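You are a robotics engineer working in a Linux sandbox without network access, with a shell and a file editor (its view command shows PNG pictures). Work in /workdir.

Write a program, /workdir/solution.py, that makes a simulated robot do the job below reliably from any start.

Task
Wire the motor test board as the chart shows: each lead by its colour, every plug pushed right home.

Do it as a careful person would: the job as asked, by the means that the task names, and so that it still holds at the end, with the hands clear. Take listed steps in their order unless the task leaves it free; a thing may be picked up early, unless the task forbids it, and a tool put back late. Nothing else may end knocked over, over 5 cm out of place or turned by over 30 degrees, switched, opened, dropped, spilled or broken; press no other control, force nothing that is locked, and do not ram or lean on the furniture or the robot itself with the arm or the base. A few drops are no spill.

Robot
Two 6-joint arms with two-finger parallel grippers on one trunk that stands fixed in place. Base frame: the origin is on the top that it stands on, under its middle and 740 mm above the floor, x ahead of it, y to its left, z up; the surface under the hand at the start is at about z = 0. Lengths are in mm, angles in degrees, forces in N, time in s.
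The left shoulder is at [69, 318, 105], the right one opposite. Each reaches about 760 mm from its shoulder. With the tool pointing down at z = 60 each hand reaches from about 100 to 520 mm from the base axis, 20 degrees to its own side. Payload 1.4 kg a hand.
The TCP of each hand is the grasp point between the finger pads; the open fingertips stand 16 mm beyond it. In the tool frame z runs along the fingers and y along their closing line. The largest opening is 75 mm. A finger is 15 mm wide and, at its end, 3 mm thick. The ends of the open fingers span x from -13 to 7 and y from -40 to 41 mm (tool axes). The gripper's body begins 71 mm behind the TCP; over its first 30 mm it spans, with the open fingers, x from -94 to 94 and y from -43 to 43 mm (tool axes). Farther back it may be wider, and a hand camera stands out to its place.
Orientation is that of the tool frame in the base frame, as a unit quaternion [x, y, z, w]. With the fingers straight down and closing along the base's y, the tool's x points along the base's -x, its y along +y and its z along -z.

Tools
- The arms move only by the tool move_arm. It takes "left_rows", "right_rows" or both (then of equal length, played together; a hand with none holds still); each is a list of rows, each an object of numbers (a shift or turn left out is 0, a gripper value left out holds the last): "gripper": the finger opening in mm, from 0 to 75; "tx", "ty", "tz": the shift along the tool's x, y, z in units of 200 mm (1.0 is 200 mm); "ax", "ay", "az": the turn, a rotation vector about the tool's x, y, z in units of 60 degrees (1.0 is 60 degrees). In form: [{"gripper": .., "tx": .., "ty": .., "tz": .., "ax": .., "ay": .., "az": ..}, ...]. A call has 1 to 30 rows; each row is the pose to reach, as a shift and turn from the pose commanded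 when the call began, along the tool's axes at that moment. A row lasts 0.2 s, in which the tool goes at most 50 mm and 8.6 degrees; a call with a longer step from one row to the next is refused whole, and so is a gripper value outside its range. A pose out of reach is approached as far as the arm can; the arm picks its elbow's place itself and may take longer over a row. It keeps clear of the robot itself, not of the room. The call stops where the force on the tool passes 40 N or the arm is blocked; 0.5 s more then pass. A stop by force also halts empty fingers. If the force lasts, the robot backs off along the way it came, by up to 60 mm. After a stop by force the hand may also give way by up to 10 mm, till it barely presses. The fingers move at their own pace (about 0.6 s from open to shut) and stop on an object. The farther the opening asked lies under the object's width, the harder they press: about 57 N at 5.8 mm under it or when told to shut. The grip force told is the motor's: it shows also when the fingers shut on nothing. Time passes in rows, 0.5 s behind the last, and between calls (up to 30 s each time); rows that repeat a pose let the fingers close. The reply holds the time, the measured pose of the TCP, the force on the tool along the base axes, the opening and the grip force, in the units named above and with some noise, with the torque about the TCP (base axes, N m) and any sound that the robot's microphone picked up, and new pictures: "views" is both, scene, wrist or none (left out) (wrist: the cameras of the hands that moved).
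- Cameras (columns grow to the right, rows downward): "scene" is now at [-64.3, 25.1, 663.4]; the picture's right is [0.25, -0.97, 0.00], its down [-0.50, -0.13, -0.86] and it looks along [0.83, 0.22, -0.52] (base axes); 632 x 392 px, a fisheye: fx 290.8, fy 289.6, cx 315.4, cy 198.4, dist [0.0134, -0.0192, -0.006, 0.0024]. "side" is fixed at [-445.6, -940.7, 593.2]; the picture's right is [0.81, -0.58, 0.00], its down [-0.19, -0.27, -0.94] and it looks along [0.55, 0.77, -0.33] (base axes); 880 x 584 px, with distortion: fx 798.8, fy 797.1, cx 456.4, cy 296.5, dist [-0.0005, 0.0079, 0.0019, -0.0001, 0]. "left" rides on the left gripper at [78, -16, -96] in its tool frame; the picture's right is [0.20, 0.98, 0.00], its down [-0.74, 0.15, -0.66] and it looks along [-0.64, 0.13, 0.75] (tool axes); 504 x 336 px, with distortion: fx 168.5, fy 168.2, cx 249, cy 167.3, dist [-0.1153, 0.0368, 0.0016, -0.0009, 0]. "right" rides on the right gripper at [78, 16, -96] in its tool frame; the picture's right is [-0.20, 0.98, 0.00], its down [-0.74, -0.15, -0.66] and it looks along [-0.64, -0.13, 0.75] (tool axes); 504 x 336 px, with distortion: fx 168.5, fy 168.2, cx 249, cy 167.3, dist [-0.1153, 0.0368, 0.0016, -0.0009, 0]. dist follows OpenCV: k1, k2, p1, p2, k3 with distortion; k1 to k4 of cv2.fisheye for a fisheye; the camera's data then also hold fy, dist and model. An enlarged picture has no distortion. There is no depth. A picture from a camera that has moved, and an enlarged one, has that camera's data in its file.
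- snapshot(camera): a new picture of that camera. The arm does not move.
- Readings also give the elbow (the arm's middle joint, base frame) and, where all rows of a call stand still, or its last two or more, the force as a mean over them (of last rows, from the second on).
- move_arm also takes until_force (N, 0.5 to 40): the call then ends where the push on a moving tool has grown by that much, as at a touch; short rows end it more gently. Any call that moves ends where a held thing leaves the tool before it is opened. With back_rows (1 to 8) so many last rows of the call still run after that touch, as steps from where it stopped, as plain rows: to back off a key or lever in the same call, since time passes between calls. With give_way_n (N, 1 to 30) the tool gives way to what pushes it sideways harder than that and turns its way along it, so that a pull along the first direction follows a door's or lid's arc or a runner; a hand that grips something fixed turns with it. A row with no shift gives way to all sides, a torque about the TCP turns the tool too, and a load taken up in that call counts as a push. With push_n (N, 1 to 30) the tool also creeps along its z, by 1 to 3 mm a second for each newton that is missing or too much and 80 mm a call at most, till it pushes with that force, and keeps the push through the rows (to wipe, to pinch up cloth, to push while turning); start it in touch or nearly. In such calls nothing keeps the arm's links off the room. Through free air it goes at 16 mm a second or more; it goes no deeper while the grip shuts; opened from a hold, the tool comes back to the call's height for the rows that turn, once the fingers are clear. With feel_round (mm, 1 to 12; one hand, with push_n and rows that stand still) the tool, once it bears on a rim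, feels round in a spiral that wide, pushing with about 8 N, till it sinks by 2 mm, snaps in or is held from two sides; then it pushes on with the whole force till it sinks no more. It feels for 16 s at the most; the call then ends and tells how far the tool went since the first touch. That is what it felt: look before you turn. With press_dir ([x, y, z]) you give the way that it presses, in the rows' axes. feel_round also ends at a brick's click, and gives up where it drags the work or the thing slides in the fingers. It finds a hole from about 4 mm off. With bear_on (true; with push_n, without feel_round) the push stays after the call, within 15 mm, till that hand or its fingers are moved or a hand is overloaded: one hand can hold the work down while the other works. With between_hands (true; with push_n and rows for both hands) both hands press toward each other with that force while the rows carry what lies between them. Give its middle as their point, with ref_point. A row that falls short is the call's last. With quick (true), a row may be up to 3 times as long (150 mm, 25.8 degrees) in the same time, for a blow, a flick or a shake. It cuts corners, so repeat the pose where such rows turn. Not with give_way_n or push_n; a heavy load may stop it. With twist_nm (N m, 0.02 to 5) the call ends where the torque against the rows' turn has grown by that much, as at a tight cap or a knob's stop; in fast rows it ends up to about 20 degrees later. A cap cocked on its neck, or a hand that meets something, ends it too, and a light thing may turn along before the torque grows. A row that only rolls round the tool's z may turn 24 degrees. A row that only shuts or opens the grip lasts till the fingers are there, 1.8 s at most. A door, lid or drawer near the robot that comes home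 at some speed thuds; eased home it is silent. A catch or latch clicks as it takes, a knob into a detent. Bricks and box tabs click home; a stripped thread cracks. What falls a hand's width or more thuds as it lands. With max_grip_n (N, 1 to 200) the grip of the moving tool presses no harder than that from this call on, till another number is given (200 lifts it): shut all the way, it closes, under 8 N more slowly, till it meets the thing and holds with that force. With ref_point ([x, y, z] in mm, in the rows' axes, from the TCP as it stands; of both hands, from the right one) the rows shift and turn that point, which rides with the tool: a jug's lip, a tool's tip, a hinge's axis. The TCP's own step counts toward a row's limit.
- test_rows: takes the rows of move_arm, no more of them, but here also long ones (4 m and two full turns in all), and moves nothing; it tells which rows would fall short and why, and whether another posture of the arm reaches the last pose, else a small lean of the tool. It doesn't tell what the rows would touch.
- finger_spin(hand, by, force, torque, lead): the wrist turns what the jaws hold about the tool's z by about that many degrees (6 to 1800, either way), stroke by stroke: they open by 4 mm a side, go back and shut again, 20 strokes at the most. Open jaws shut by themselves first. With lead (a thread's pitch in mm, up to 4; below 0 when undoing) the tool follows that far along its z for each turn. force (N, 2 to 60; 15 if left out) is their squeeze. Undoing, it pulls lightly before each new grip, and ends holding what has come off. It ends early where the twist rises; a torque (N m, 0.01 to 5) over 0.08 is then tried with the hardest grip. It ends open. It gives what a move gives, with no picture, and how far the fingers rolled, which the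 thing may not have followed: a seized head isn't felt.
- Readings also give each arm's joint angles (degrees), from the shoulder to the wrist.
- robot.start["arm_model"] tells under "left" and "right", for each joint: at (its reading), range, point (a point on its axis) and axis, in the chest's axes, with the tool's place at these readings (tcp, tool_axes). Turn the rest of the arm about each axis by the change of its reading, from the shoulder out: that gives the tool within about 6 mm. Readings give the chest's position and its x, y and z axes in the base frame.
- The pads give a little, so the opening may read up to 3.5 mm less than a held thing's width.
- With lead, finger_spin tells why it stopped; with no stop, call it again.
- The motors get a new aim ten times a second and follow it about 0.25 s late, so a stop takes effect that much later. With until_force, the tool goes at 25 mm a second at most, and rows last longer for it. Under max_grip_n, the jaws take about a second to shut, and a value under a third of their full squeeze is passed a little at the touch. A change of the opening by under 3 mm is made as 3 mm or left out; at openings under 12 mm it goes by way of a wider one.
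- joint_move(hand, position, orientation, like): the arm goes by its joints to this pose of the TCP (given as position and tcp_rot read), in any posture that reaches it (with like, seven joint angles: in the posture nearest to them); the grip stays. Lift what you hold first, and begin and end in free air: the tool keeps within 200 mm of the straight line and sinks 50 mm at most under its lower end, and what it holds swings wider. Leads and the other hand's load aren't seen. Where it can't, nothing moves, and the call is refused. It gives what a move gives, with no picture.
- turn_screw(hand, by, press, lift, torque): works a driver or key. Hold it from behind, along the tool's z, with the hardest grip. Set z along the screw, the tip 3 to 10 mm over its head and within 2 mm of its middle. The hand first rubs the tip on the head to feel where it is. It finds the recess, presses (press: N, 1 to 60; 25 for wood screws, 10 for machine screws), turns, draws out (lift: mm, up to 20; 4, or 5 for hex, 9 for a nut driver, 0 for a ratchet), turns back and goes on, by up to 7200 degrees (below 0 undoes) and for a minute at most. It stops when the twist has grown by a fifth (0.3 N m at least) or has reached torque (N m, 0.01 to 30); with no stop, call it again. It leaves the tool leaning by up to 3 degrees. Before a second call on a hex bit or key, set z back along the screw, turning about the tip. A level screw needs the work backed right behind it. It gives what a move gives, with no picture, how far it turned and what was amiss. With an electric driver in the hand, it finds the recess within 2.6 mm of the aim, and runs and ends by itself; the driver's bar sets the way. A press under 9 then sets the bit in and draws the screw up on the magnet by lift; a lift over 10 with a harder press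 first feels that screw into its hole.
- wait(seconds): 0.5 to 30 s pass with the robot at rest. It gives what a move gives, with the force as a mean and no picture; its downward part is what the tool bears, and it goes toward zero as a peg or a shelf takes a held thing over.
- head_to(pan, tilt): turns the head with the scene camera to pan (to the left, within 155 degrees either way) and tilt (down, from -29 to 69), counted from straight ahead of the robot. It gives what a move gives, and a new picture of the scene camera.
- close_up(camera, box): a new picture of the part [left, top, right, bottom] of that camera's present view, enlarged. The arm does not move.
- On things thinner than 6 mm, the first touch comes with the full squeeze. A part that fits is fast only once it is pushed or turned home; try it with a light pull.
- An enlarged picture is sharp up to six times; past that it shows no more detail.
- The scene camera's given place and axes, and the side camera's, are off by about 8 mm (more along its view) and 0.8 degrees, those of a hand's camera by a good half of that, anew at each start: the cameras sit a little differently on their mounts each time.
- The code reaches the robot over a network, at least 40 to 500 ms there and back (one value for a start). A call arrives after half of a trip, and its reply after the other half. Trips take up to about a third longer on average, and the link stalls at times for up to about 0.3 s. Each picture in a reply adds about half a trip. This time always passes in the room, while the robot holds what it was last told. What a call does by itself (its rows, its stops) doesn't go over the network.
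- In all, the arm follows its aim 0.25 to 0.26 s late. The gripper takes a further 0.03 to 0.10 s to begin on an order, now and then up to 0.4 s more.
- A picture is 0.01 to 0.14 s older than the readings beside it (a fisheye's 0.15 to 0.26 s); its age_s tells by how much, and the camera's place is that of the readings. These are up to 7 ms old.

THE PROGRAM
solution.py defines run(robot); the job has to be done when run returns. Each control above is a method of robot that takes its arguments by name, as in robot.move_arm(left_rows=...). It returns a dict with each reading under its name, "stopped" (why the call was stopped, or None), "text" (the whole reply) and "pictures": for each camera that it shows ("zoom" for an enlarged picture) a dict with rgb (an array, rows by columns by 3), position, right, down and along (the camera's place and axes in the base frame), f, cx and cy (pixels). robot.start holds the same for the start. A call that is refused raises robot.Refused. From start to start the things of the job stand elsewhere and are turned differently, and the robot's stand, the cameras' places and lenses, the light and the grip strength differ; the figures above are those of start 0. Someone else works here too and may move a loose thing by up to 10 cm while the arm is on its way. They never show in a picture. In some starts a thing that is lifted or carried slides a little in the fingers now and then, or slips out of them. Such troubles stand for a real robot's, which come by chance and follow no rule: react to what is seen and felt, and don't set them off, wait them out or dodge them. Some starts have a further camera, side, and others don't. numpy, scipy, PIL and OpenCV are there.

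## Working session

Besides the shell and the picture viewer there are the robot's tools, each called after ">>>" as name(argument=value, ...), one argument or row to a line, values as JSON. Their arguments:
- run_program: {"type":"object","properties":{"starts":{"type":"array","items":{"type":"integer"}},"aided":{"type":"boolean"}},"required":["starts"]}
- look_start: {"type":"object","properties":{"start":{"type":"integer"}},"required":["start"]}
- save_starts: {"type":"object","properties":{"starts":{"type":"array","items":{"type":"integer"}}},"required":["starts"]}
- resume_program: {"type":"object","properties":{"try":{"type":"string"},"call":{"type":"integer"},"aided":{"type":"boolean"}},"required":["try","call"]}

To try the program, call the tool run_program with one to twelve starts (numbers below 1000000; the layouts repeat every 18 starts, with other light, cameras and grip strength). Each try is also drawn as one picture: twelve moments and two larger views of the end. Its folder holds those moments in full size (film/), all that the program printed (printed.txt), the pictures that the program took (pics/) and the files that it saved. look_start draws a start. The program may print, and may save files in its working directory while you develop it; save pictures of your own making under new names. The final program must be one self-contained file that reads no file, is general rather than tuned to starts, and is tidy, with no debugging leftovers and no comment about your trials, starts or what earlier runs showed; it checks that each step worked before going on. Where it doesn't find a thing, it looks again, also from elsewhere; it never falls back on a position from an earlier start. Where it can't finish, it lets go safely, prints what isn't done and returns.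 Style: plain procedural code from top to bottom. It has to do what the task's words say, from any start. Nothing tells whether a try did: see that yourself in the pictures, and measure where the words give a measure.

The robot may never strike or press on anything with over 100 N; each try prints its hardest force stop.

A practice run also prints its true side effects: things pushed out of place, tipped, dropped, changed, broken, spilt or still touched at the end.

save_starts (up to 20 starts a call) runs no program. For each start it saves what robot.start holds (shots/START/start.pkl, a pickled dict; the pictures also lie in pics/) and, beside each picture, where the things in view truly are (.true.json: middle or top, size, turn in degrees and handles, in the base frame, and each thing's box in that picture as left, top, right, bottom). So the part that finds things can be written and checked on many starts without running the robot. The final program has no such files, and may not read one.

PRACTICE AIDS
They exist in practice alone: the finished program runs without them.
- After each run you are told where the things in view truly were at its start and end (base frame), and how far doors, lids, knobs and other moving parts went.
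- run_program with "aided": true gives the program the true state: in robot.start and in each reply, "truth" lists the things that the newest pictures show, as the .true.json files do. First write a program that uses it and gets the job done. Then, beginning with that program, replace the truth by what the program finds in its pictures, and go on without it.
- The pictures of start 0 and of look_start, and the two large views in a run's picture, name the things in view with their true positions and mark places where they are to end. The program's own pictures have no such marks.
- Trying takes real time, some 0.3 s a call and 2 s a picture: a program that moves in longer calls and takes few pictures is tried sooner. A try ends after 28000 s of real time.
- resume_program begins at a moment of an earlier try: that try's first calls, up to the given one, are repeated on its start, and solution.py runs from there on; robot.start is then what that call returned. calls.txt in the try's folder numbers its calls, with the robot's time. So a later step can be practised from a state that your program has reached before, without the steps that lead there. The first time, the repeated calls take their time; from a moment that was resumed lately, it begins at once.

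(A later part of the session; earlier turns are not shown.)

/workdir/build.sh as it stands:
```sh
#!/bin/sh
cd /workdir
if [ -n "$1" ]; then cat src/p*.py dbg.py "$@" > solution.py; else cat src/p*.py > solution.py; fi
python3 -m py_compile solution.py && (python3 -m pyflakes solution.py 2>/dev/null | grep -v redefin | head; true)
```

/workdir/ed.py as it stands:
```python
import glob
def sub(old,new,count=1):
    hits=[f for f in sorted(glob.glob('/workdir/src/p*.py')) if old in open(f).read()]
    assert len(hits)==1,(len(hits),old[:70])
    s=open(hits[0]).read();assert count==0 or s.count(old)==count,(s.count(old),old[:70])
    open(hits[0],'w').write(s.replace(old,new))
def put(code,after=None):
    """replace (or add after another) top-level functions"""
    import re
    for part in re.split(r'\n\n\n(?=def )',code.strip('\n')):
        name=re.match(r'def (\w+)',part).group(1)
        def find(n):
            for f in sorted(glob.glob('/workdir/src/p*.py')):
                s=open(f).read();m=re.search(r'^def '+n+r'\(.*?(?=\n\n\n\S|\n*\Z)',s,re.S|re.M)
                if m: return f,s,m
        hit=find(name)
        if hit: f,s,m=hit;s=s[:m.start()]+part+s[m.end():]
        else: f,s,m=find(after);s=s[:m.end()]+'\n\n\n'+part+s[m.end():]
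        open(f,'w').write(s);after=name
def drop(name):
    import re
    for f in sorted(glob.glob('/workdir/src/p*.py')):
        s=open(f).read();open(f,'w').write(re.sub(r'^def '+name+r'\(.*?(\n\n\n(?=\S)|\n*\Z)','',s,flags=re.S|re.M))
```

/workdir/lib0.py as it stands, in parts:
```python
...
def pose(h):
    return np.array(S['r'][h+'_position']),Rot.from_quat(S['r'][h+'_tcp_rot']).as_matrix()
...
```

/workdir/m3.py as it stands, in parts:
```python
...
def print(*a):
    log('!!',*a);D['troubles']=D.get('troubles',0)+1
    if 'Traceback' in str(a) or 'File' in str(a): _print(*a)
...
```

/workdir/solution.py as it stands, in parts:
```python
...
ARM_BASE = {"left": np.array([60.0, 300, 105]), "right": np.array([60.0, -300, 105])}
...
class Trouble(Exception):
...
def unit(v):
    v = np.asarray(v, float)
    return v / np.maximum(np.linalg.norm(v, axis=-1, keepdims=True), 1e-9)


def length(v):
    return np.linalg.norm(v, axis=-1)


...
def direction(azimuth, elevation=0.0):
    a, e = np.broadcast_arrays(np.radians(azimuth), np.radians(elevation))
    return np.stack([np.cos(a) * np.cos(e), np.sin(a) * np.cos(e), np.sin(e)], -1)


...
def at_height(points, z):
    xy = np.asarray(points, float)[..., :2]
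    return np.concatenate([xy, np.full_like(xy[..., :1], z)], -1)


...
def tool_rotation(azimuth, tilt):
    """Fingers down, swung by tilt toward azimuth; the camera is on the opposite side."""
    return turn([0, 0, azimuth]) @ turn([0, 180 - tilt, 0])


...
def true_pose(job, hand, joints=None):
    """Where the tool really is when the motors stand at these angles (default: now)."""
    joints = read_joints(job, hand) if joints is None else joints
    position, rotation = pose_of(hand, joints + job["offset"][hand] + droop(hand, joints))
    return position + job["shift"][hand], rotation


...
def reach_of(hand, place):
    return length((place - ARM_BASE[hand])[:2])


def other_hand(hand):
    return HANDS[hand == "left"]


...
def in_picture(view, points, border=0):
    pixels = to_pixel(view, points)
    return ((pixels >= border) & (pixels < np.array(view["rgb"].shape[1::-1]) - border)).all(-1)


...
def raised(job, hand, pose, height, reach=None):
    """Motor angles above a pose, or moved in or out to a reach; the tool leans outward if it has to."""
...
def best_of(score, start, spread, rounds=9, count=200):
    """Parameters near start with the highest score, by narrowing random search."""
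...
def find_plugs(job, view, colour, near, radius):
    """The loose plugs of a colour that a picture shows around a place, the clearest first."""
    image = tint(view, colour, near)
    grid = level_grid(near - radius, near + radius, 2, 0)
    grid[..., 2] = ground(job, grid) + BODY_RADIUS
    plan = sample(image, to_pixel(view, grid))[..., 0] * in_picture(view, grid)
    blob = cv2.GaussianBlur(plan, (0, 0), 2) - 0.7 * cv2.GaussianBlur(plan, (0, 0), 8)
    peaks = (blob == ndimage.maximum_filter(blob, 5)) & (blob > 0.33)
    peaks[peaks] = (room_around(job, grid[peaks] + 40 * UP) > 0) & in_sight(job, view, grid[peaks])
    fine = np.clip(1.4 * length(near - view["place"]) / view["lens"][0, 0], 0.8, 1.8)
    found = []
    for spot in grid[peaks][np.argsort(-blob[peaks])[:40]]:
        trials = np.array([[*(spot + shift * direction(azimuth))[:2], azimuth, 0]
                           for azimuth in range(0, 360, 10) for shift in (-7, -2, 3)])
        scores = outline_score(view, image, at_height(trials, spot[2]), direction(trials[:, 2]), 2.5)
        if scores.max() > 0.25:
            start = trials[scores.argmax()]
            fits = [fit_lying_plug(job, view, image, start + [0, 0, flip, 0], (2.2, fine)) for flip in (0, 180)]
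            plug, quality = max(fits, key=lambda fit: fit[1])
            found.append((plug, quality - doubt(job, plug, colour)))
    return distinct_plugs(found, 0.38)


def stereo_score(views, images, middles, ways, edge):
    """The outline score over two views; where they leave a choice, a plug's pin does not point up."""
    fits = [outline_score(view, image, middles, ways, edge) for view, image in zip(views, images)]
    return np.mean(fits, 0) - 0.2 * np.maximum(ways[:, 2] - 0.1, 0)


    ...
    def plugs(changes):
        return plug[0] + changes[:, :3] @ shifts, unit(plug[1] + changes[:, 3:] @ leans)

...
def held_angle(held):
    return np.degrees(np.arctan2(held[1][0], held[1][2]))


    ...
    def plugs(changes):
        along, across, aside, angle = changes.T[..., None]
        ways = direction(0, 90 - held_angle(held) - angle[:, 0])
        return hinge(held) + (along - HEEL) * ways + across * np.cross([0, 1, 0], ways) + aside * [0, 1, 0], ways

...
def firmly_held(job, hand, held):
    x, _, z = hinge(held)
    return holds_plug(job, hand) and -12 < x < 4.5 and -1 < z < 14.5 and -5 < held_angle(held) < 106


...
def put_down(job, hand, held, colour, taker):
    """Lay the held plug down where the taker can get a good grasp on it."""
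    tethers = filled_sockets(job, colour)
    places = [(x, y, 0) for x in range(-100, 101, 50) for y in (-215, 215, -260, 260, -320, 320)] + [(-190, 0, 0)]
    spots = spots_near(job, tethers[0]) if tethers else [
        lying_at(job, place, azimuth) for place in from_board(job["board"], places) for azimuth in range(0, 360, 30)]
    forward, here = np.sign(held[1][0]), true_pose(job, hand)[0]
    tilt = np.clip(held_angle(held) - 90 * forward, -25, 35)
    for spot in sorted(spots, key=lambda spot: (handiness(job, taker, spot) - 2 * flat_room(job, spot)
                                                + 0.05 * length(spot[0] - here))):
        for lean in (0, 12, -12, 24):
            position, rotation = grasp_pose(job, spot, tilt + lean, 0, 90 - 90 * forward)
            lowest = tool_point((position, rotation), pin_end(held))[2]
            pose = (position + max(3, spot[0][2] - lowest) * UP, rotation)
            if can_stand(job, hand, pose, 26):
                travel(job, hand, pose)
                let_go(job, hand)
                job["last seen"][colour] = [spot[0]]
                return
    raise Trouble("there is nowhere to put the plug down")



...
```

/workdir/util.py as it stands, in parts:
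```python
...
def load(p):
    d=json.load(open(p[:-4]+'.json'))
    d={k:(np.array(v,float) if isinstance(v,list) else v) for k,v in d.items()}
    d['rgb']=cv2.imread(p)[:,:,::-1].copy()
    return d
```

```bash
cd /workdir; cat cloth.py | head -40; ls shots; cat m11.py; ls runs | tail -42 | tr '\n' ' '
```

```text
# python3 cloth.py RUN : top views of the yellow cloth at start and end, with centroid shift
from off import *
B=pickle.load(open('boards.pkl','rb'));ims=[]
for d in sorted(sum((glob.glob(f'runs/{a}*') for a in sys.argv[1:]),[])):
    b=B[int(d.split('start')[1])%18];g=level_grid((b[0]-260,b[1]-700),(b[0]+220,b[1]-200),2.5,12)[::-1,::-1];C=[]
    F=sorted(glob.glob(d+'/pics/*_scene.png'),key=lambda f:int(f.split('/')[-1].split('_')[0]))
    import json
    F=[f for f in F if abs(wrap(heading(load(f)['along'])-heading(g[100,100]+[64,-25,0])))<30] if len(F)<60 else [f for f in F[:25]+F[-60:] if abs(wrap(heading(load(f)['along'])-heading(g[100,100]+[64,-25,0])))<30]
    for f in(F[0],F[-1]):
        p=load(f);v=as_view(p);rays=((g-v['place'])@v['axes']).reshape(1,-1,3)
        u=cv2.fisheye.projectPoints(rays,np.zeros(3),np.zeros(3),v['lens'],np.array(p['dist'],float))[0].reshape(g.shape[:2]+(2,))
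        im=sample(p['rgb'],u);h,s,_=hue_saturation_value(im);m=ndimage.binary_opening((s>.55)&(abs(h-45)<15),iterations=3);C.append(g[m].mean(0)[:2])
        im=im[...,::-1].copy()
        if len(C)==1: cs=cv2.findContours(np.uint8(m),0,1)[0]
        else: cv2.drawContours(im,cs,-1,(255,0,255),1)
        cv2.putText(im,d[5:] if len(C)==1 else f'{(C[1]-C[0]).round()}',(3,16),0,.5,(0,255,255),2);ims.append(im)
mont(ims,8,'v/a.png')
0
1
10
11
12
13
14
15
16
17
2
3
35
4
5
53
6
7
71
8
9
def find_snag(job, plugs):
    """Where a lead runs into a cloth close behind one of its two plugs, or None."""
    behind = [middle - distance * unit(at_height(way, 0)) for distance in range(25, 76, 5) for middle, way in plugs]
    covered = [place for place in behind if heap_height(job, place[None])[0] > 0]
    return at_height(covered[0], 0) if covered and len(plugs) == 2 else None


def hem_behind(view,plug):
    way=unit(at_height(plug[1],0));P=at_height(plug[0],4)-np.arange(22,90)[:,None]*way
    h,s,_=hue_saturation_value(sample(view['rgb'],to_pixel(view,P[:,None]+np.array([-5,5])[:,None]*np.cross(UP,way))))
    return P[((s>.5)&(abs(h-45)<25)).all(1).argmax()]
def variant(job,starts):
    return int(np.argmin([length(np.array(pickle.load(open(f'/workdir/shots/{s}/start.pkl','rb'))['pictures']['scene']['position'])-job['eye']) for s in starts]))
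def main(job):
    D['job']=job;D['f']=open('log.txt','w');D['c']=c='green'
    if not job['wiring']: prepare(job)
    V=variant(job,(17,35,53,71));log('variant',V)
    L,R=HANDS;tip=np.array([1.0,0,16]);job['busy']=L
    plugs=locate(job,c);snag=find_snag(job,plugs);near,far=sorted(plugs,key=lambda p:length(p[0]-snag))
    def pic(p): rec('end',job,look_from_head(job,p,110))
    def hpic(h=R): rec('end',job,look_from_hand(job,h,ball(tool_point(true_pose(job,h),tip)+35*way*(1 if h==R else -1),40)))
    out=unit(at_height(near[1],0));beside=unit(np.cross(UP,out)*(np.cross(UP,out)@(snag-far[0])))
    spot=snag-38*out+32*beside;rr=tool_rotation(heading(spot-ARM_BASE[R]),14)
    way=direction(heading(ARM_BASE[L]-snag),12)
    def st(): log('  pull',round(length(true_pose(job,L)[0]-true_pose(job,R)[0]),1),np.array(job['reply']['left_ft_force'])@way//1,np.array(job['reply']['right_ft_force'])//1,true_pose(job,R)[0]-spot,opening(job,L),opening(job,R))
    pick(job,L,c,far);rot=true_pose(job,L)[1]
    slide(job,L,(snag+150*unit(way+.3*UP+[.5,0,0]),rot),20)
    travel(job,R,(spot+60*UP-rr@tip,rr),grip=(12,44)[V%2])
    try:
        come_down(job,R,tip,spot+3*UP,3,4);j0=read_joints(job,R)
        if V%2: drive(job,R,[pushing(R,j0,tip,-6*UP)],step=8);set_grip(job,R,0)
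        F=(13,13,20,20)[V]
        drive(job,R,[pushing(R,j0,tip,-22*UP)],step=8)
        for d in range(220,400,15):
            slide(job,L,(snag+d*way,rot),20);st()
            if length(true_pose(job,L)[0]-snag)<d-7: break
        j1=read_joints(job,L)
        for k in range(3):
            drive(job,L,[pushing(L,read_joints(job,L),PAD,F*(k+2)/4*way)],step=8);drive(job,R,[pushing(R,j0,tip,-22*UP-F*(k+1)/6*way)],step=8);st()
        for k in range(7):
            if k%3==0: hpic();pic(snag+20*way)
            call(job,'wait',seconds=20);st()
    except Trouble as t: log('T',t)
    relax(job,L);relax(job,R);let_go(job,R);park(job,R);pic(snag);let_go(job,L)
041_start53 041_start71 042_start10 042_start16 042_start17 042_start4 043_start17 043_start35 043_start53 043_start71 044_start10 044_start16 044_start17 044_start4 045_start0 045_start1 045_start13 045_start9 046_start0 046_start1 046_start13 046_start9 047_start11 047_start2 047_start3 047_start5 048_start10 048_start14 048_start16 048_start17 049_start17 049_start35 049_start53 049_start71 050_start20 050_start22 050_start29 050_start30 051_start36 051_start37 051_start42 051_start45 
```

```bash
cd /workdir && cat dbg.py; cat m10.py; ls shots/4 shots/4/pics; python3 -c "
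import json
d=json.load(open('shots/4/pics/000_scene.true.json'))
for t in (d if isinstance(d,list) else d.get('things',d)): print(t)
" | cut -c1-220 | head -40
```

```text
# ======== development only
import pickle,time,traceback,glob,os
np.set_printoptions(precision=1,suppress=True,linewidth=200)
D={'steps':[],'n':0,'rec':[],'t0':time.time(),'log':[],'truth':[]}
_call=call
def call(job,control,**kw):
    t=time.time();D['n']+=1
    r=_call(job,control,**kw)
    if r.get('truth') and r.get('pictures'): D['truth']=r['truth']
    odd=[l for l in r['text'].split('\n') if l and not l.startswith(('left','right','chest','head','clock','Picture','picture','truth'))]
    D['log'].append((D['n'],control,round(time.time()-t,1),r.get('clock'),odd))
    odd=[o[:170] for o in odd if not o.startswith('stops so far')]
    if odd and control not in('close_up','head_to','snapshot'): log('   >>',odd,[f.name for f in traceback.extract_stack()[-7:-1] if f.name not in('g','drive','move')] if odd!=['heard: snap'] else '')
    return r
def state(job): return pickle.loads(pickle.dumps({k:v for k,v in job.items() if k not in('looks','robot','whole','heaps','reply','camera')}|{'reply':{k:v for k,v in job['reply'].items() if k!='pictures'}}))
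def rec(kind,job,view=None,**kw):
    if view is not None: view=dict(view,rgb=np.uint8(np.clip(view['rgb']+.5,0,255)))
    D['rec'].append(dict(kind=kind,n=D['n'],view=view,truth=D['truth'],job=state(job),**kw))
def true_plugs(colour,near=None):
    T=[t for t in D['truth'] if t['name']==colour+' plug']
    if near is not None: T.sort(key=lambda t:length(np.array(t['centre'])-near))
    return T
def say(job,*a): print(f"[{D['n']} t{job['reply']['clock']:.0f} r{time.time()-D['t0']:.0f}]",*a)
def save(job,name):
    pickle.dump(({k:v for k,v in job.items() if k!='robot'},D['n']),open(name+'.pkl','wb'))
def restore(robot):
    for f in sorted(glob.glob('/workdir/runs/*/job*.pkl'))[::-1]:
        job,n=pickle.load(open(f,'rb'))
        if all(np.allclose(job['reply'][h+k],robot.start[h+k],atol=a) for h in HANDS for k,a in(('_position',.35),('_joint angles',.11))) and abs(job['reply']['clock']-robot.start['clock'])<1.5:
            job={**new_job_keys(),**job,'robot':robot};D['n']=n;return job
def run(robot):
    job=new_job(robot) if robot.start['clock']<0.5 else restore(robot)
    try: main(job)
    except Exception: print(traceback.format_exc()[-300:])
    finally:
        pickle.dump((D['rec'],{k:job[k] for k in('heaps','camera')}),open('rec.pkl','wb'));pickle.dump(D['log'],open('log.pkl','wb'))
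def new_job_keys():
    class R: start=pickle.load(open('/workdir/shots/0/start.pkl','rb'))
    return new_job(R)
def find_snag(job, plugs):
    """Where a lead runs into a cloth close behind one of its two plugs, or None."""
    behind = [middle - distance * unit(at_height(way, 0)) for distance in range(25, 76, 5) for middle, way in plugs]
    covered = [place for place in behind if heap_height(job, place[None])[0] > 0]
    return at_height(covered[0], 0) if covered and len(plugs) == 2 else None


def hem_behind(view,plug):
    way=unit(at_height(plug[1],0));P=at_height(plug[0],4)-np.arange(22,90)[:,None]*way
    h,s,_=hue_saturation_value(sample(view['rgb'],to_pixel(view,P[:,None]+np.array([-5,5])[:,None]*np.cross(UP,way))))
    return P[((s>.5)&(abs(h-45)<25)).all(1).argmax()]
def main(job):
    D['job']=job;D['f']=open('log.txt','w');D['c']=c='green'
    if not job['wiring']: prepare(job)
    L,R=HANDS;tip=np.array([0,0,16]);job['busy']=R
    plugs=locate(job,c);snag=find_snag(job,plugs);near,far=sorted(plugs,key=lambda p:length(p[0]-snag))
    def pic(p=None): rec('end',job,look_from_head(job,true_pose(job,R)[0] if p is None else p,110))
    def hpic(h=R): rec('end',job,look_from_hand(job,h,ball(tool_point(true_pose(job,h),tip),35)))
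    N=5
    for k in range(N+1):
        r=tool_rotation(heading(near[1])-110,5);travel(job,R,(snag+55*UP,r),grip=70);settle(job,R)
        v=look_from_hand(job,R,ball(snag+20*near[1],75))
        f=find_plugs(job,v,c,near[0],70)
        if f:
            near=min(f,key=lambda p:length(p[0][0]-near[0]))[0];snag=at_height(hem_behind(v,near),0);log('snag',snag,length(snag-near[0]))
        out=unit(at_height(near[1],0));az=heading(-out)
        if k==N: break
        spot=snag-(5,3,5,9,0)[k]*out
        r=max((tool_rotation(az+(0,90,45,135,0)[k]+a,0) for a in (0,180)),key=lambda r:slack(job,R,(spot+30*UP,r)))
        travel(job,R,(spot+30*UP-r@tip,r),grip=(30,30,30,30,22)[k]);come_down(job,R,tip,spot+1*UP,1,5);set_grip(job,R,0);o=opening(job,R)
        slide(job,R,(spot+12*UP-r@tip,r));call(job,'wait',seconds=1.5);log('  pull squeeze',o,opening(job,R));hpic()
        let_go(job,R)
    r=tool_rotation(az,-10);spot=at_height(near[0],0)
    travel(job,R,(spot+25*UP-r@tip,r),grip=22);come_down(job,R,tip,spot+2*UP,1,5);set_grip(job,R,0)
    slide(job,R,(spot+35*UP+30*out-r@tip,r));pic();let_go(job,R)
    park(job,R);pic(snag)
shots/4:
pics
start.pkl

shots/4/pics:
000_left.json
000_left.png
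000_left.true.json
000_right.json
000_right.png
000_right.true.json
000_scene.json
000_scene.png
000_scene.true.json
000_side.json
000_side.png
000_side.true.json
{'name': 'red lead', 'centre': [209.0, 629.0, 3.0], 'corners': [[165.0, 582.0, 6.0], [204.0, 565.0, 6.0], [242.0, 661.0, 2.0], [209.0, 676.0, 2.0]], 'top_z': 6.0}
{'name': 'red plug', 'centre': [157.0, 562.0, 6.0], 'size': [12.0, 12.0, 45.0], 'yaw': -24.0, 'tilt': 90, 'foot_top_z': [0.0, 12.0]}
{'name': 'red plug', 'centre': [195.0, 545.0, 6.0], 'size': [12.0, 12.0, 45.0], 'yaw': 157.0, 'tilt': 90, 'foot_top_z': [0.0, 12.0]}
{'name': 'black lead', 'centre': [292.0, 651.0, 3.0], 'corners': [[272.0, 692.0, 2.0], [276.0, 589.0, 6.0], [318.0, 592.0, 6.0], [308.0, 695.0, 2.0]], 'top_z': 6.0}
{'name': 'black plug', 'centre': [277.0, 568.0, 6.0], 'size': [12.0, 12.0, 45.0], 'yaw': 3.0, 'tilt': 90, 'foot_top_z': [0.0, 12.0]}
{'name': 'black plug', 'centre': [320.0, 571.0, 6.0], 'size': [12.0, 12.0, 45.0], 'yaw': -173.0, 'tilt': 90, 'foot_top_z': [0.0, 12.0], 'box': [154, 259, 164, 264]}
{'name': 'blue lead', 'centre': [287.0, 553.0, 3.0], 'corners': [[248.0, 578.0, 2.0], [305.0, 492.0, 6.0], [339.0, 515.0, 6.0], [278.0, 598.0, 2.0]], 'top_z': 6.0, 'box': [152, 257, 177, 283]}
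{'name': 'blue plug', 'centre': [317.0, 474.0, 6.0], 'size': [12.0, 12.0, 45.0], 'yaw': 34.0, 'tilt': 90, 'foot_top_z': [0.0, 12.0], 'box': [175, 264, 191, 272]}
{'name': 'blue plug', 'centre': [351.0, 498.0, 6.0], 'size': [12.0, 12.0, 45.0], 'yaw': -144.0, 'tilt': 90, 'foot_top_z': [0.0, 12.0], 'box': [175, 255, 189, 261]}
{'name': 'yellow lead', 'centre': [547.0, 502.0, 3.0], 'corners': [[526.0, 543.0, 2.0], [530.0, 440.0, 6.0], [572.0, 443.0, 6.0], [561.0, 546.0, 2.0]], 'top_z': 6.0, 'box': [193, 210, 224, 221]}
{'name': 'yellow plug', 'centre': [532.0, 419.0, 6.0], 'size': [12.0, 12.0, 45.0], 'yaw': 4.0, 'tilt': 90, 'foot_top_z': [0.0, 12.0]}
{'name': 'yellow plug', 'centre': [574.0, 422.0, 6.0], 'size': [12.0, 12.0, 45.0], 'yaw': -175.0, 'tilt': 90, 'foot_top_z': [0.0, 12.0]}
{'name': 'green lead', 'centre': [376.0, -387.0, 3.0], 'corners': [[348.0, -425.0, 2.0], [383.0, -432.0, 2.0], [414.0, -333.0, 6.0], [371.0, -324.0, 8.0]], 'top_z': 8.0, 'box': [465, 273, 486, 293]}
{'name': 'green plug', 'centre': [377.0, -304.0, 7.0], 'size': [12.0, 12.0, 45.0], 'yaw': -57.0, 'tilt': 87, 'foot_top_z': [-1.0, 14.0], 'box': [451, 282, 467, 290]}
{'name': 'green plug', 'centre': [420.0, -313.0, 6.0], 'size': [12.0, 12.0, 45.0], 'yaw': 165.0, 'tilt': 90, 'foot_top_z': [0.0, 12.0], 'box': [452, 270, 467, 278]}
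{'name': 'white lead', 'centre': [590.0, -499.0, 3.0], 'corners': [[562.0, -441.0, 6.0], [578.0, -543.0, 2.0], [613.0, -538.0, 2.0], [604.0, -436.0, 6.0]], 'top_z': 6.0}
```

```bash
cd /workdir && python3 - <<'E'
from ed import *
sub("-5 < held_angle(held) < 106","1 < held_angle(held) < 106")
sub("for y in (-215, 215, -260, 260, -320, 320)]","for y in (-232, 232, -270, 270, -320, 320)]")
E
./build.sh; awk 'length>120{print FILENAME": "FNR": "length}' solution.py; cat src/p3_cam.py
```

```text
solution.py: 833: 123
solution.py: 972: 121
solution.py: 1088: 121
solution.py: 1102: 122
solution.py: 1114: 121
solution.py: 1654: 124
solution.py: 1785: 125
# ---------------------------------------------------------------- cameras

def as_view(picture):
    """A picture with its pinhole model: place, axes (as columns) and lens matrix."""
    return {"rgb": picture["rgb"], "place": np.array(picture["position"], float),
            "axes": np.array([picture["right"], picture["down"], picture["along"]], float).T,
            "lens": np.array([[picture["f"], 0, picture["cx"]],
                              [0, picture.get("fy", picture["f"]), picture["cy"]], [0, 0, 1.0]])}


def to_pixel(view, points):
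    seen = (np.asarray(points, float) - view["place"]) @ (view["axes"] @ view["lens"].T)
    return seen[..., :2] / np.maximum(seen[..., 2:], 1e-3)


def sight(view, pixels):
    return unit(at_height(pixels, 1) @ np.linalg.inv(view["axes"] @ view["lens"].T))


def on_level(view, pixels, z):
    rays = sight(view, pixels)
    return view["place"] + rays * (z - view["place"][2]) / np.minimum(rays[..., 2:], -1e-3)


def in_picture(view, points, border=0):
    pixels = to_pixel(view, points)
    return ((pixels >= border) & (pixels < np.array(view["rgb"].shape[1::-1]) - border)).all(-1)


def sample(image, pixels):
    """Interpolated image values at any array of pixels."""
    count = pixels.size // 2
    grid = np.zeros((count // 1024 + 1, 1024, 2), np.float32)
    grid.reshape(-1, 2)[:count] = np.clip(pixels.reshape(-1, 2), -9, 9999)
    values = cv2.remap(image, grid, None, cv2.INTER_LINEAR, borderMode=cv2.BORDER_REPLICATE)
    return values.reshape(grid.size // 2, -1)[:count].reshape(pixels.shape[:-1] + image.shape[2:])


def level_grid(low, high, step, z):
    xs, ys = np.arange(low[0], high[0], step), np.arange(low[1], high[1], step)
    return at_height(np.stack(np.meshgrid(xs, ys, indexing="ij"), -1), z)


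def remounted(view, error):
    """The view of a camera that sits off its given place by a shift and a turn in its own axes."""
    return dict(view, place=view["place"] + view["axes"] @ error[:3], axes=view["axes"] @ turn(error[3:]))


def in_frame(view, pose):
    return dict(view, place=(view["place"] - pose[0]) @ pose[1], axes=pose[1].T @ view["axes"])


def out_of_frame(view, pose):
    return dict(view, place=pose[0] + pose[1] @ view["place"], axes=pose[1] @ view["axes"])


def close_up(job, camera, rays):
    """An enlarged picture that takes in the rays (in the camera's axes)."""
    whole = job["whole"][camera]
    size = np.array(whole["rgb"].shape[1::-1], float)
    rays = unit(rays)
    rays[:, 2] = np.maximum(rays[:, 2], 0.4)
    lens = (np.zeros(3), np.zeros(3), as_view(whole)["lens"], np.array(whole["dist"], float))
    project = cv2.fisheye.projectPoints if whole.get("model") == "fisheye" else cv2.projectPoints
    pixels = project(rays[None], *lens)[0].reshape(-1, 2)
    shape = np.ones(2) if camera == "scene" else size / size[0]
    half = shape * np.clip((np.ptp(pixels, axis=0) / shape).max(), size[0] / 6, (size / shape).min()) / 2
    middle = np.clip((pixels.min(0) + pixels.max(0)) / 2, half, size - half)
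    box = np.round(np.r_[middle - half, middle + half]).astype(int).tolist()
    view = as_view(call(job, "close_up", camera=camera, box=box)["pictures"]["zoom"])
    view["rgb"] = (view["rgb"] * job["balance"][camera]).astype(np.float32)
    return remounted(view, job["mount"][camera])


def ball(middle, radius):
    return middle + radius * np.vstack([np.eye(3), -np.eye(3)])


def look_from_head(job, target, radius):
    """Turn the head to a place and take an enlarged picture of its surroundings."""
    way = target - job["eye"]
    tilt = np.degrees(np.arctan2(-way[2], length(way[:2])))
    reply = call(job, "head_to", pan=float(heading(way)), tilt=float(min(tilt, 68)))
    whole = remounted(as_view(reply["pictures"]["scene"]), job["mount"]["scene"])
    middle = (target - whole["place"]) @ whole["axes"]
    return close_up(job, "scene", ball(middle, radius))


def hand_camera(job, hand, pose):
    """The hand's camera, without a new picture, if the tool stood at a pose."""
    return out_of_frame(remounted(job["camera"][hand], job["mount"][hand]), pose)


def look_from_hand(job, hand, points):
    """An enlarged picture from a hand's camera that takes in the points."""
    pose = true_pose(job, hand)
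    camera = hand_camera(job, hand, pose)
    view = close_up(job, hand, (points - camera["place"]) @ camera["axes"])
    return dict(view, place=camera["place"], axes=camera["axes"])


# ---------------------------------------------------------------- sockets

def find_discs(view, low, high):
    """Places at the sockets' height that look like a small disc on a plain ground."""
    step = 0.8
    grid = level_grid(low, high, step, TOP)
    image = cv2.GaussianBlur(sample(np.log(view["rgb"] + 12), to_pixel(view, grid)), (0, 0), 0.5)

    def shifted(way):
        return cv2.warpAffine(image, np.c_[np.eye(2), -way / step], image.shape[1::-1])

    def gap(first, second):
        return cv2.transform(cv2.absdiff(first, second), np.ones((1, 3)) / 3)

    contrast, uneven, last = np.inf, 0, shifted(5 * circle(12)[-1])
    for way in circle(12):
        outside = shifted(5 * way)
        contrast = np.minimum(contrast, np.maximum(gap(outside, shifted(1.8 * way)), gap(outside, shifted(2.9 * way))))
        uneven, last = uneven + gap(outside, last) / 12, outside
    score = (contrast - uneven) * in_picture(view, grid, 4)
    peaks = (score == ndimage.maximum_filter(score, 11)) & (score > 0.04)
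    return grid[peaks][np.argsort(-score[peaks])[:40]]


def disc_middle(view, guess):
    """The middle of a socket's rim near a guess, or None if no such rim shows."""
    image = cv2.GaussianBlur(view["rgb"], (0, 0), 0.6)
    ways, radii = at_height(circle(32), 0), np.arange(1.5, 5.6, 0.1)
    middle = guess
    for _ in range(3):
        rings = sample(image, to_pixel(view, middle + radii[:, None, None] * ways))
        gap = np.abs(rings - np.median(rings[-8:], 0)).mean(-1)
        rim = radii[::-1][np.argmax(gap[::-1] > 0.35 * gap[:-10].max(0), 0)]
        fit = least_squares(lambda c: rim - c[2] - ways[:, :2] @ c[:2], [0, 0, np.median(rim)],
                            loss="cauchy", f_scale=0.15)
        middle = middle + at_height(fit.x, 0)
    return middle if 2.8 < fit.x[2] < 4.7 and np.mean(np.abs(fit.fun) < 0.3) > 0.7 else None


def socket_near(view, guess):
    """The middle of a socket, even a half hidden one, near a guess in a close picture; and how clear it is."""
    image = cv2.GaussianBlur(np.log(view["rgb"] + 15), (0, 0), 0.9)
    ways = at_height(circle(24), 0)

    def score(shifts):
        rings = at_height(shifts, 0)[:, None, None] + np.array([2.8, 3.6, 4.4])[:, None, None] * ways
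        hole, rim, block = np.moveaxis(sample(image, to_pixel(view, guess + rings)), 1, 0)
        steps = np.array([length(hole - rim), length(rim - block)])
        return np.sqrt((steps / (steps + 0.4)).prod(0)).mean(1) - 0.001 * length(shifts) ** 2

    grid = level_grid((-9, -9), (9, 9), 0.3, 0).reshape(-1, 3)[:, :2]
    shift, clearness = best_of(score, grid[score(grid).argmax()], [0.15, 0.15], 3, 50)
    return guess + at_height(shift, 0), clearness


def match_pattern(discs, near=None):
    """How many discs the socket pattern explains at best, the board's pose then, and where it puts the sockets."""
    seen, model = discs[:, :2] @ [1, 1j], PATTERN @ [1, 1j]
    i, j = np.nonzero(~np.eye(len(seen), dtype=bool))
    best = (0, None, None)
    for a, b in itertools.combinations(range(len(model)), 2):
        spin = (seen[i] - seen[j]) / (model[a] - model[b])
        shift = seen[i] - spin * model[a]
        likely = (np.abs(np.abs(spin) - 1) < 0.15) & (np.abs(np.angle(spin, deg=True)) < 60)
        if near is not None:
            likely &= (np.abs(shift - near[:2] @ [1, 1j]) < 60) & (np.abs(np.angle(spin, deg=True) - near[2]) < 14)
        if likely.any():
            spin, shift = spin[likely], shift[likely]
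            placed = spin[:, None] * model + shift[:, None]
            fits = np.maximum(0, 1 - (np.abs(placed[..., None] - seen).min(2) / 5) ** 2).sum(1)
            k = fits.argmax()
            if fits[k] > best[0]:
                best = (fits[k], np.array([shift[k].real, shift[k].imag, np.angle(spin[k], deg=True)]),
                        at_height(np.c_[placed[k].real, placed[k].imag], TOP))
    return best


def find_sockets(view, near):
    """The pixel of each socket that a roughly known camera shows of a roughly known board."""
    pixels = to_pixel(view, find_discs(view, near[:2] - [170, 210], near[:2] + [220, 210]))
    trials = []
    for pitch, roll in itertools.product((0, -4, 4), repeat=2):
        leaning = dict(view, axes=turn([roll, pitch, 0]) @ view["axes"])
        middle = at_height(near, TOP)
        leaning["place"] = view["place"] + middle - on_level(leaning, to_pixel(view, middle), TOP)
        trials.append((*match_pattern(on_level(leaning, pixels, TOP), near), leaning))
    fit, _, places, leaning = max(trials, key=lambda trial: trial[0])
    found, discs = {}, on_level(leaning, pixels, TOP)
    for name, place in zip(SOCKETS, places if fit > 4.5 else []):
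        misses = length(discs - place)
        middle = disc_middle(leaning, discs[misses.argmin()]) if misses.min() < 7 else None
        if middle is not None:
            found[name] = to_pixel(leaning, middle)
    return found


def find_board(job):
    """Set the board's rough pose from the head's pictures."""
    for target in ([350, 80, 0], [350, 350, 0], [350, -250, 0], [550, 80, 0]):
        target = np.array(target, float)
        view = look_from_head(job, target, 380)
        fit, board, _ = match_pattern(find_discs(view, target - [260, 400, 0], target + [260, 400, 0]))
        if fit > 7:
            job["board"] = board
            job["balance"]["scene"] *= white_balance([(view, find_sockets(view, board), None)])
            return
    raise Trouble("the board is not in sight")


# ---------------------------------------------------------------- calibration

def fingertips(gap):
    """The points of the fingertips, in the tool's frame, that stand out most in its camera's picture."""
    return np.array([[6.3, side * (gap / 2 + 1.7), 15.5] for side in (-1, 1)])


def tip_pixels(view, gap):
    """Where the two dark, narrow fingertips end in a picture."""
    light = cv2.GaussianBlur(np.log(view["rgb"][..., 1] + 15), (0, 0), 0.7)
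    across, ahead = np.meshgrid(np.arange(-22, 22, 0.1), np.arange(-22, 22, 0.1))
    places, patches, scores = [], [], []
    for tip in fingertips(gap):
        forward = unit(np.cross([0, 1, 0], tip - view["place"]))
        places.append(tip + across[..., None] * [0, 1, 0] + ahead[..., None] * forward * np.sign(forward[2]))
        patches.append(sample(light, to_pixel(view, places[-1])))
        inside, outside = ([np.roll(patches[-1], (-on, -aside), (0, 1)) for aside, on in probes] for probes in (
            ((0, -8), (0, -20), (0, -35)), ((0, 10), (-25, 5), (25, 5), (-42, -15), (42, -15))))
        scores.append(np.sort(outside, 0)[:2].mean(0) - np.max(inside, 0))
    # A camera that sits off its place shifts both tips alike.
    both = sum(ndimage.maximum_filter(score, 31) for score in scores) * (np.hypot(across, ahead) < 18)
    common = np.hypot(across - across.flat[both.argmax()], ahead - ahead.flat[both.argmax()]) < 3
    pixels = []
    for place, patch, score in zip(places, patches, scores):
        row, column = np.unravel_index((score * common).argmax(), score.shape)
        row += np.diff(patch[row - 12:row + 13, column]).argmax() - 12
        steps = np.diff(patch[row - 6, column - 32:column + 33])
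        pixels.append(to_pixel(view, place[row, column + (steps[:32].argmin() + steps[32:].argmax() - 31) // 2]))
    return np.array(pixels)


def find_fingertips(job, hand):
    """Show the fingers against the bright driver block: (view in the tool's frame, opening, pixels of the tips)."""
    middle = from_board(job["board"], [17, 0, TOP])
    azimuth, views = heading(middle - ARM_BASE[hand]), []
    poses = [(middle + 36 * UP - (12 + tilt) * direction(azimuth), tool_rotation(azimuth, tilt))
             for tilt in (0, 10, 20, 30, 38)]
    position, rotation = next((pose for pose in poses if slack(job, hand, pose) > 4), poses[-1])
    travel(job, hand, (position + 15 * UP, rotation), 100, grip=50)
    for aside in (-7, 7):
        slide(job, hand, (position + aside * direction(azimuth + 60), rotation))
        pose = true_pose(job, hand)
        views.append(in_frame(look_from_hand(job, hand, pose[0] + fingertips(105) @ pose[1].T), pose))
    view = dict(views[0], rgb=np.maximum(views[0]["rgb"], views[1]["rgb"]))
    return view, opening(job, hand), tip_pixels(view, opening(job, hand))


def calibration_poses(job, hand, count):
    """Poses with a good view of the sockets, as unlike each other as can be."""
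    sockets = from_board(job["board"], at_height(PATTERN, TOP))
    poses = []
    for aside, least in ((0, 8), (50, 8), (100, 7), (150, 7)):
        target = from_board(job["board"], [35, -MIRROR[hand] * aside, 0])
        for azimuth, tilt, z, back in itertools.product(range(-150, 151, 15), (0, 15, 30, 42), (110, 170),
                                                        (20, 70, 120, 170)):
            pose = (target + z * UP - back * direction(azimuth), tool_rotation(azimuth, tilt))
            rays = unit(sockets - hand_camera(job, hand, pose)["place"])
            x, y, z = (rays @ pose[1]).T
            seen = (rays[:, 2] < -0.5) & (x < 0) & (-x < 0.65 * z) & (np.abs(y) < z)
            if seen.sum() >= least and slack(job, hand, pose) > 3 and clear(job, hand, pose, 75, 25):
                poses.append(pose)
        if len(poses) >= 4 * count:
            break
    if not poses:
        return []
    angles = np.array([joints_of(hand, pose) for pose in poses]) * [1, 1, 1, 1, 1.5, 0.6]
    chosen = [int(length(angles - angles.mean(0)).argmax())]
    while len(chosen) < min(count, len(poses)):
        chosen.append(int(length(angles[:, None] - angles[chosen]).min(1).argmax()))
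    return [poses[k] for k in sorted(chosen, key=lambda k: angles[k, 5])]


def white_balance(sightings):
    """Channel gains that give the driver block its known green around its sockets."""
    colours = [np.median(sample(view["rgb"], to_pixel(view, on_level(view, found[name], TOP)
                                                      + at_height(7 * circle(16), 0))), 0)
               for view, found, _ in sightings for name in found if name in ("1", "2", "3", "4", "POWER")]
    gains = DRIVER_GREEN / np.median(unit(colours), 0)
    return gains / gains.mean()


def solve_calibration(job, sightings, tips):
    """Fit the board's pose, the cameras' mounts and the joints' offsets to all that was seen."""
    spread = np.r_[30, 30, 4, [8] * 3, [0.7] * 3, ([4] * 3 + [0.45] * 3) * 2,
                   [0.5, 0.8, 1.2, 2.5, 2.5, 2.5] * 2, [10, 10, 5] * 2]
    rough = job["board"]

    def misfit(guess):
        values = guess * spread
        job["board"] = rough + values[:3]
        job["mount"] = dict(zip(("scene",) + HANDS, values[3:21].reshape(3, 6)))
        job["offset"] = dict(zip(HANDS, values[21:33].reshape(2, 6)))
        job["shift"] = dict(zip(HANDS, values[33:].reshape(2, 3)))
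        errors = [guess]
        for camera, seen in sightings.items():
            for view, found, joints in seen:
                if camera == "scene":
                    model = remounted(view, job["mount"][camera])
                else:
                    model = dict(hand_camera(job, camera, true_pose(job, camera, joints)), lens=view["lens"])
                places = from_board(job["board"], at_height([SOCKETS[name] for name in found], TOP))
                angles = (to_pixel(model, places) - list(found.values())) / view["lens"][0, 0]
                errors.append(angles.ravel() / (0.0005 if camera == "scene" else 0.004))
        for hand, (view, gap, pixels) in tips.items():
            angles = (to_pixel(remounted(view, job["mount"][hand]), fingertips(gap)) - pixels) / view["lens"][0, 0]
            errors.append(angles.ravel() / 0.001)
        return np.concatenate(errors)

    fit = least_squares(misfit, np.zeros(len(spread)), loss="soft_l1", f_scale=2.5)
    return np.sqrt(np.mean(misfit(fit.x) ** 2))


def calibrate(job):
    """Look at the sockets with every camera and learn how the readings differ from the truth."""
    view = look_from_head(job, from_board(job["board"], [20, 0, TOP]), 190)
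    sightings = {"scene": [(view, find_sockets(view, job["board"]), None)]}
    tips = {}
    for hand in HANDS:
        sightings[hand] = []
        for pose in calibration_poses(job, hand, 6):
            travel(job, hand, pose, grip=75)
            settle(job, hand)
            view = look_from_hand(job, hand, from_board(job["board"], at_height(PATTERN * 1.15, TOP)))
            found = find_sockets(view, job["board"])
            if len(found) >= 5:
                sightings[hand].append((view, found, read_joints(job, hand)))
        if len(sightings[hand]) < 2:
            raise Trouble(f"the {hand} hand's camera does not show the sockets")
        job["balance"][hand] *= white_balance(sightings[hand])
        tips[hand] = find_fingertips(job, hand)
        park(job, hand)
    if solve_calibration(job, sightings, tips) > 1.5:
        solve_calibration(job, sightings, {})
        raise Trouble("the cameras do not agree on where the board is")
```

```bash
cd /workdir && grep -n "1 < held_angle(held) < 106\|-232, 232" src/*.py | cut -c1-140; ./build.sh; awk 'length>120{print FNR": "$0}' solution.py
```

```text
src/p5_job.py:238:    return holds_plug(job, hand) and -12 < x < 4.5 and -1 < z < 14.5 and 1 < held_angle(held) < 106
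src/p5_job.py:496:    places = [(x, y, 0) for x in range(-100, 101, 50) for y in (-232, 232, -270, 270, -320, 320)] + [(-190, 0, 0)]
833:     return (reach_of(hand, pose[0]) > 135 and min(reach_of(other_hand(hand), wrist), length(wrist[:2]) + 45) > 185 + margin
972:     steps = np.clip(level[:, :len(inner)] - level[:, len(inner):-len(pin)], -1, in_picture(view, points[:, :len(inner)]))
1088:         best, _ = best_of(lambda changes: stereo_score(views, images, *plugs(changes), edge), best, [spread] * 5, 6, 100)
1102:     trials = np.array(list(itertools.product(range(0, 360, 12), (20, 0, -20, -40, -60, -75), (-8, -3, 2, 7), (-3, 0, 3))))
1114:     for (middle, way), quality in (fit_plug_in_space(views, images, plug) for score, plug in starts[:30] if score > 0.2):
1654:     return true_pose(job, hand, raised(job, hand, (at_height(ARM_BASE[hand], 0) + reach * unit(outward), rotation), height))
1785:         poses = [true_pose(job, hand, raised(job, hand, (place - back * direction(azimuth), tool_rotation(azimuth, 0)), 175))
```

```bash
cd /workdir && python3 - <<'E'
from ed import *
sub("""    return (reach_of(hand, pose[0]) > 135 and min(reach_of(other_hand(hand), wrist), length(wrist[:2]) + 45) > 185 + margin
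""","""    off_the_trunk = min(reach_of(other_hand(hand), wrist), length(wrist[:2]) + 45)
    return (reach_of(hand, pose[0]) > 135 and off_the_trunk > 185 + margin
""")
sub("""    steps = np.clip(level[:, :len(inner)] - level[:, len(inner):-len(pin)], -1, in_picture(view, points[:, :len(inner)]))
""","""    shown = in_picture(view, points[:, :len(inner)])
    steps = np.clip(level[:, :len(inner)] - level[:, len(inner):-len(pin)], -1, shown)
""")
sub("""        best, _ = best_of(lambda changes: stereo_score(views, images, *plugs(changes), edge), best, [spread] * 5, 6, 100)
""","""        best, _ = best_of(lambda changes: stereo_score(views, images, *plugs(changes), edge),
                          best, [spread] * 5, 6, 100)
""")
sub("""    trials = np.array(list(itertools.product(range(0, 360, 12), (20, 0, -20, -40, -60, -75), (-8, -3, 2, 7), (-3, 0, 3))))
""","""    # A trial is (azimuth, elevation, shift along the plug, shift to its side).
    trials = np.array(list(itertools.product(range(0, 360, 12), (20, 0, -20, -40, -60, -75),
                                             (-8, -3, 2, 7), (-3, 0, 3))))
""")
sub("""    found = []
    for (middle, way), quality in (fit_plug_in_space(views, images, plug) for score, plug in starts[:30] if score > 0.2):
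""","""    fits = [fit_plug_in_space(views, images, plug) for score, plug in starts[:30] if score > 0.2]
    found = []
    for (middle, way), quality in fits:
""")
sub("""    return true_pose(job, hand, raised(job, hand, (at_height(ARM_BASE[hand], 0) + reach * unit(outward), rotation), height))
""","""    position = at_height(ARM_BASE[hand], 0) + reach * unit(outward)
    return true_pose(job, hand, raised(job, hand, (position, rotation), height))
""")
sub("""        poses = [true_pose(job, hand, raised(job, hand, (place - back * direction(azimuth), tool_rotation(azimuth, 0)), 175))
                 for azimuth in azimuths for back in (30, 70, 110, 150)]
""","""        below = [(place - back * direction(azimuth), tool_rotation(azimuth, 0))
                 for azimuth in azimuths for back in (30, 70, 110, 150)]
        poses = [true_pose(job, hand, raised(job, hand, pose, 175)) for pose in below]
""")
E
./build.sh; awk 'length>120{print FNR": "$0}' solution.py; wc solution.py; rm -rf src_052; cp -r src src_052
```

```text
 1961 12469 96482 solution.py
```

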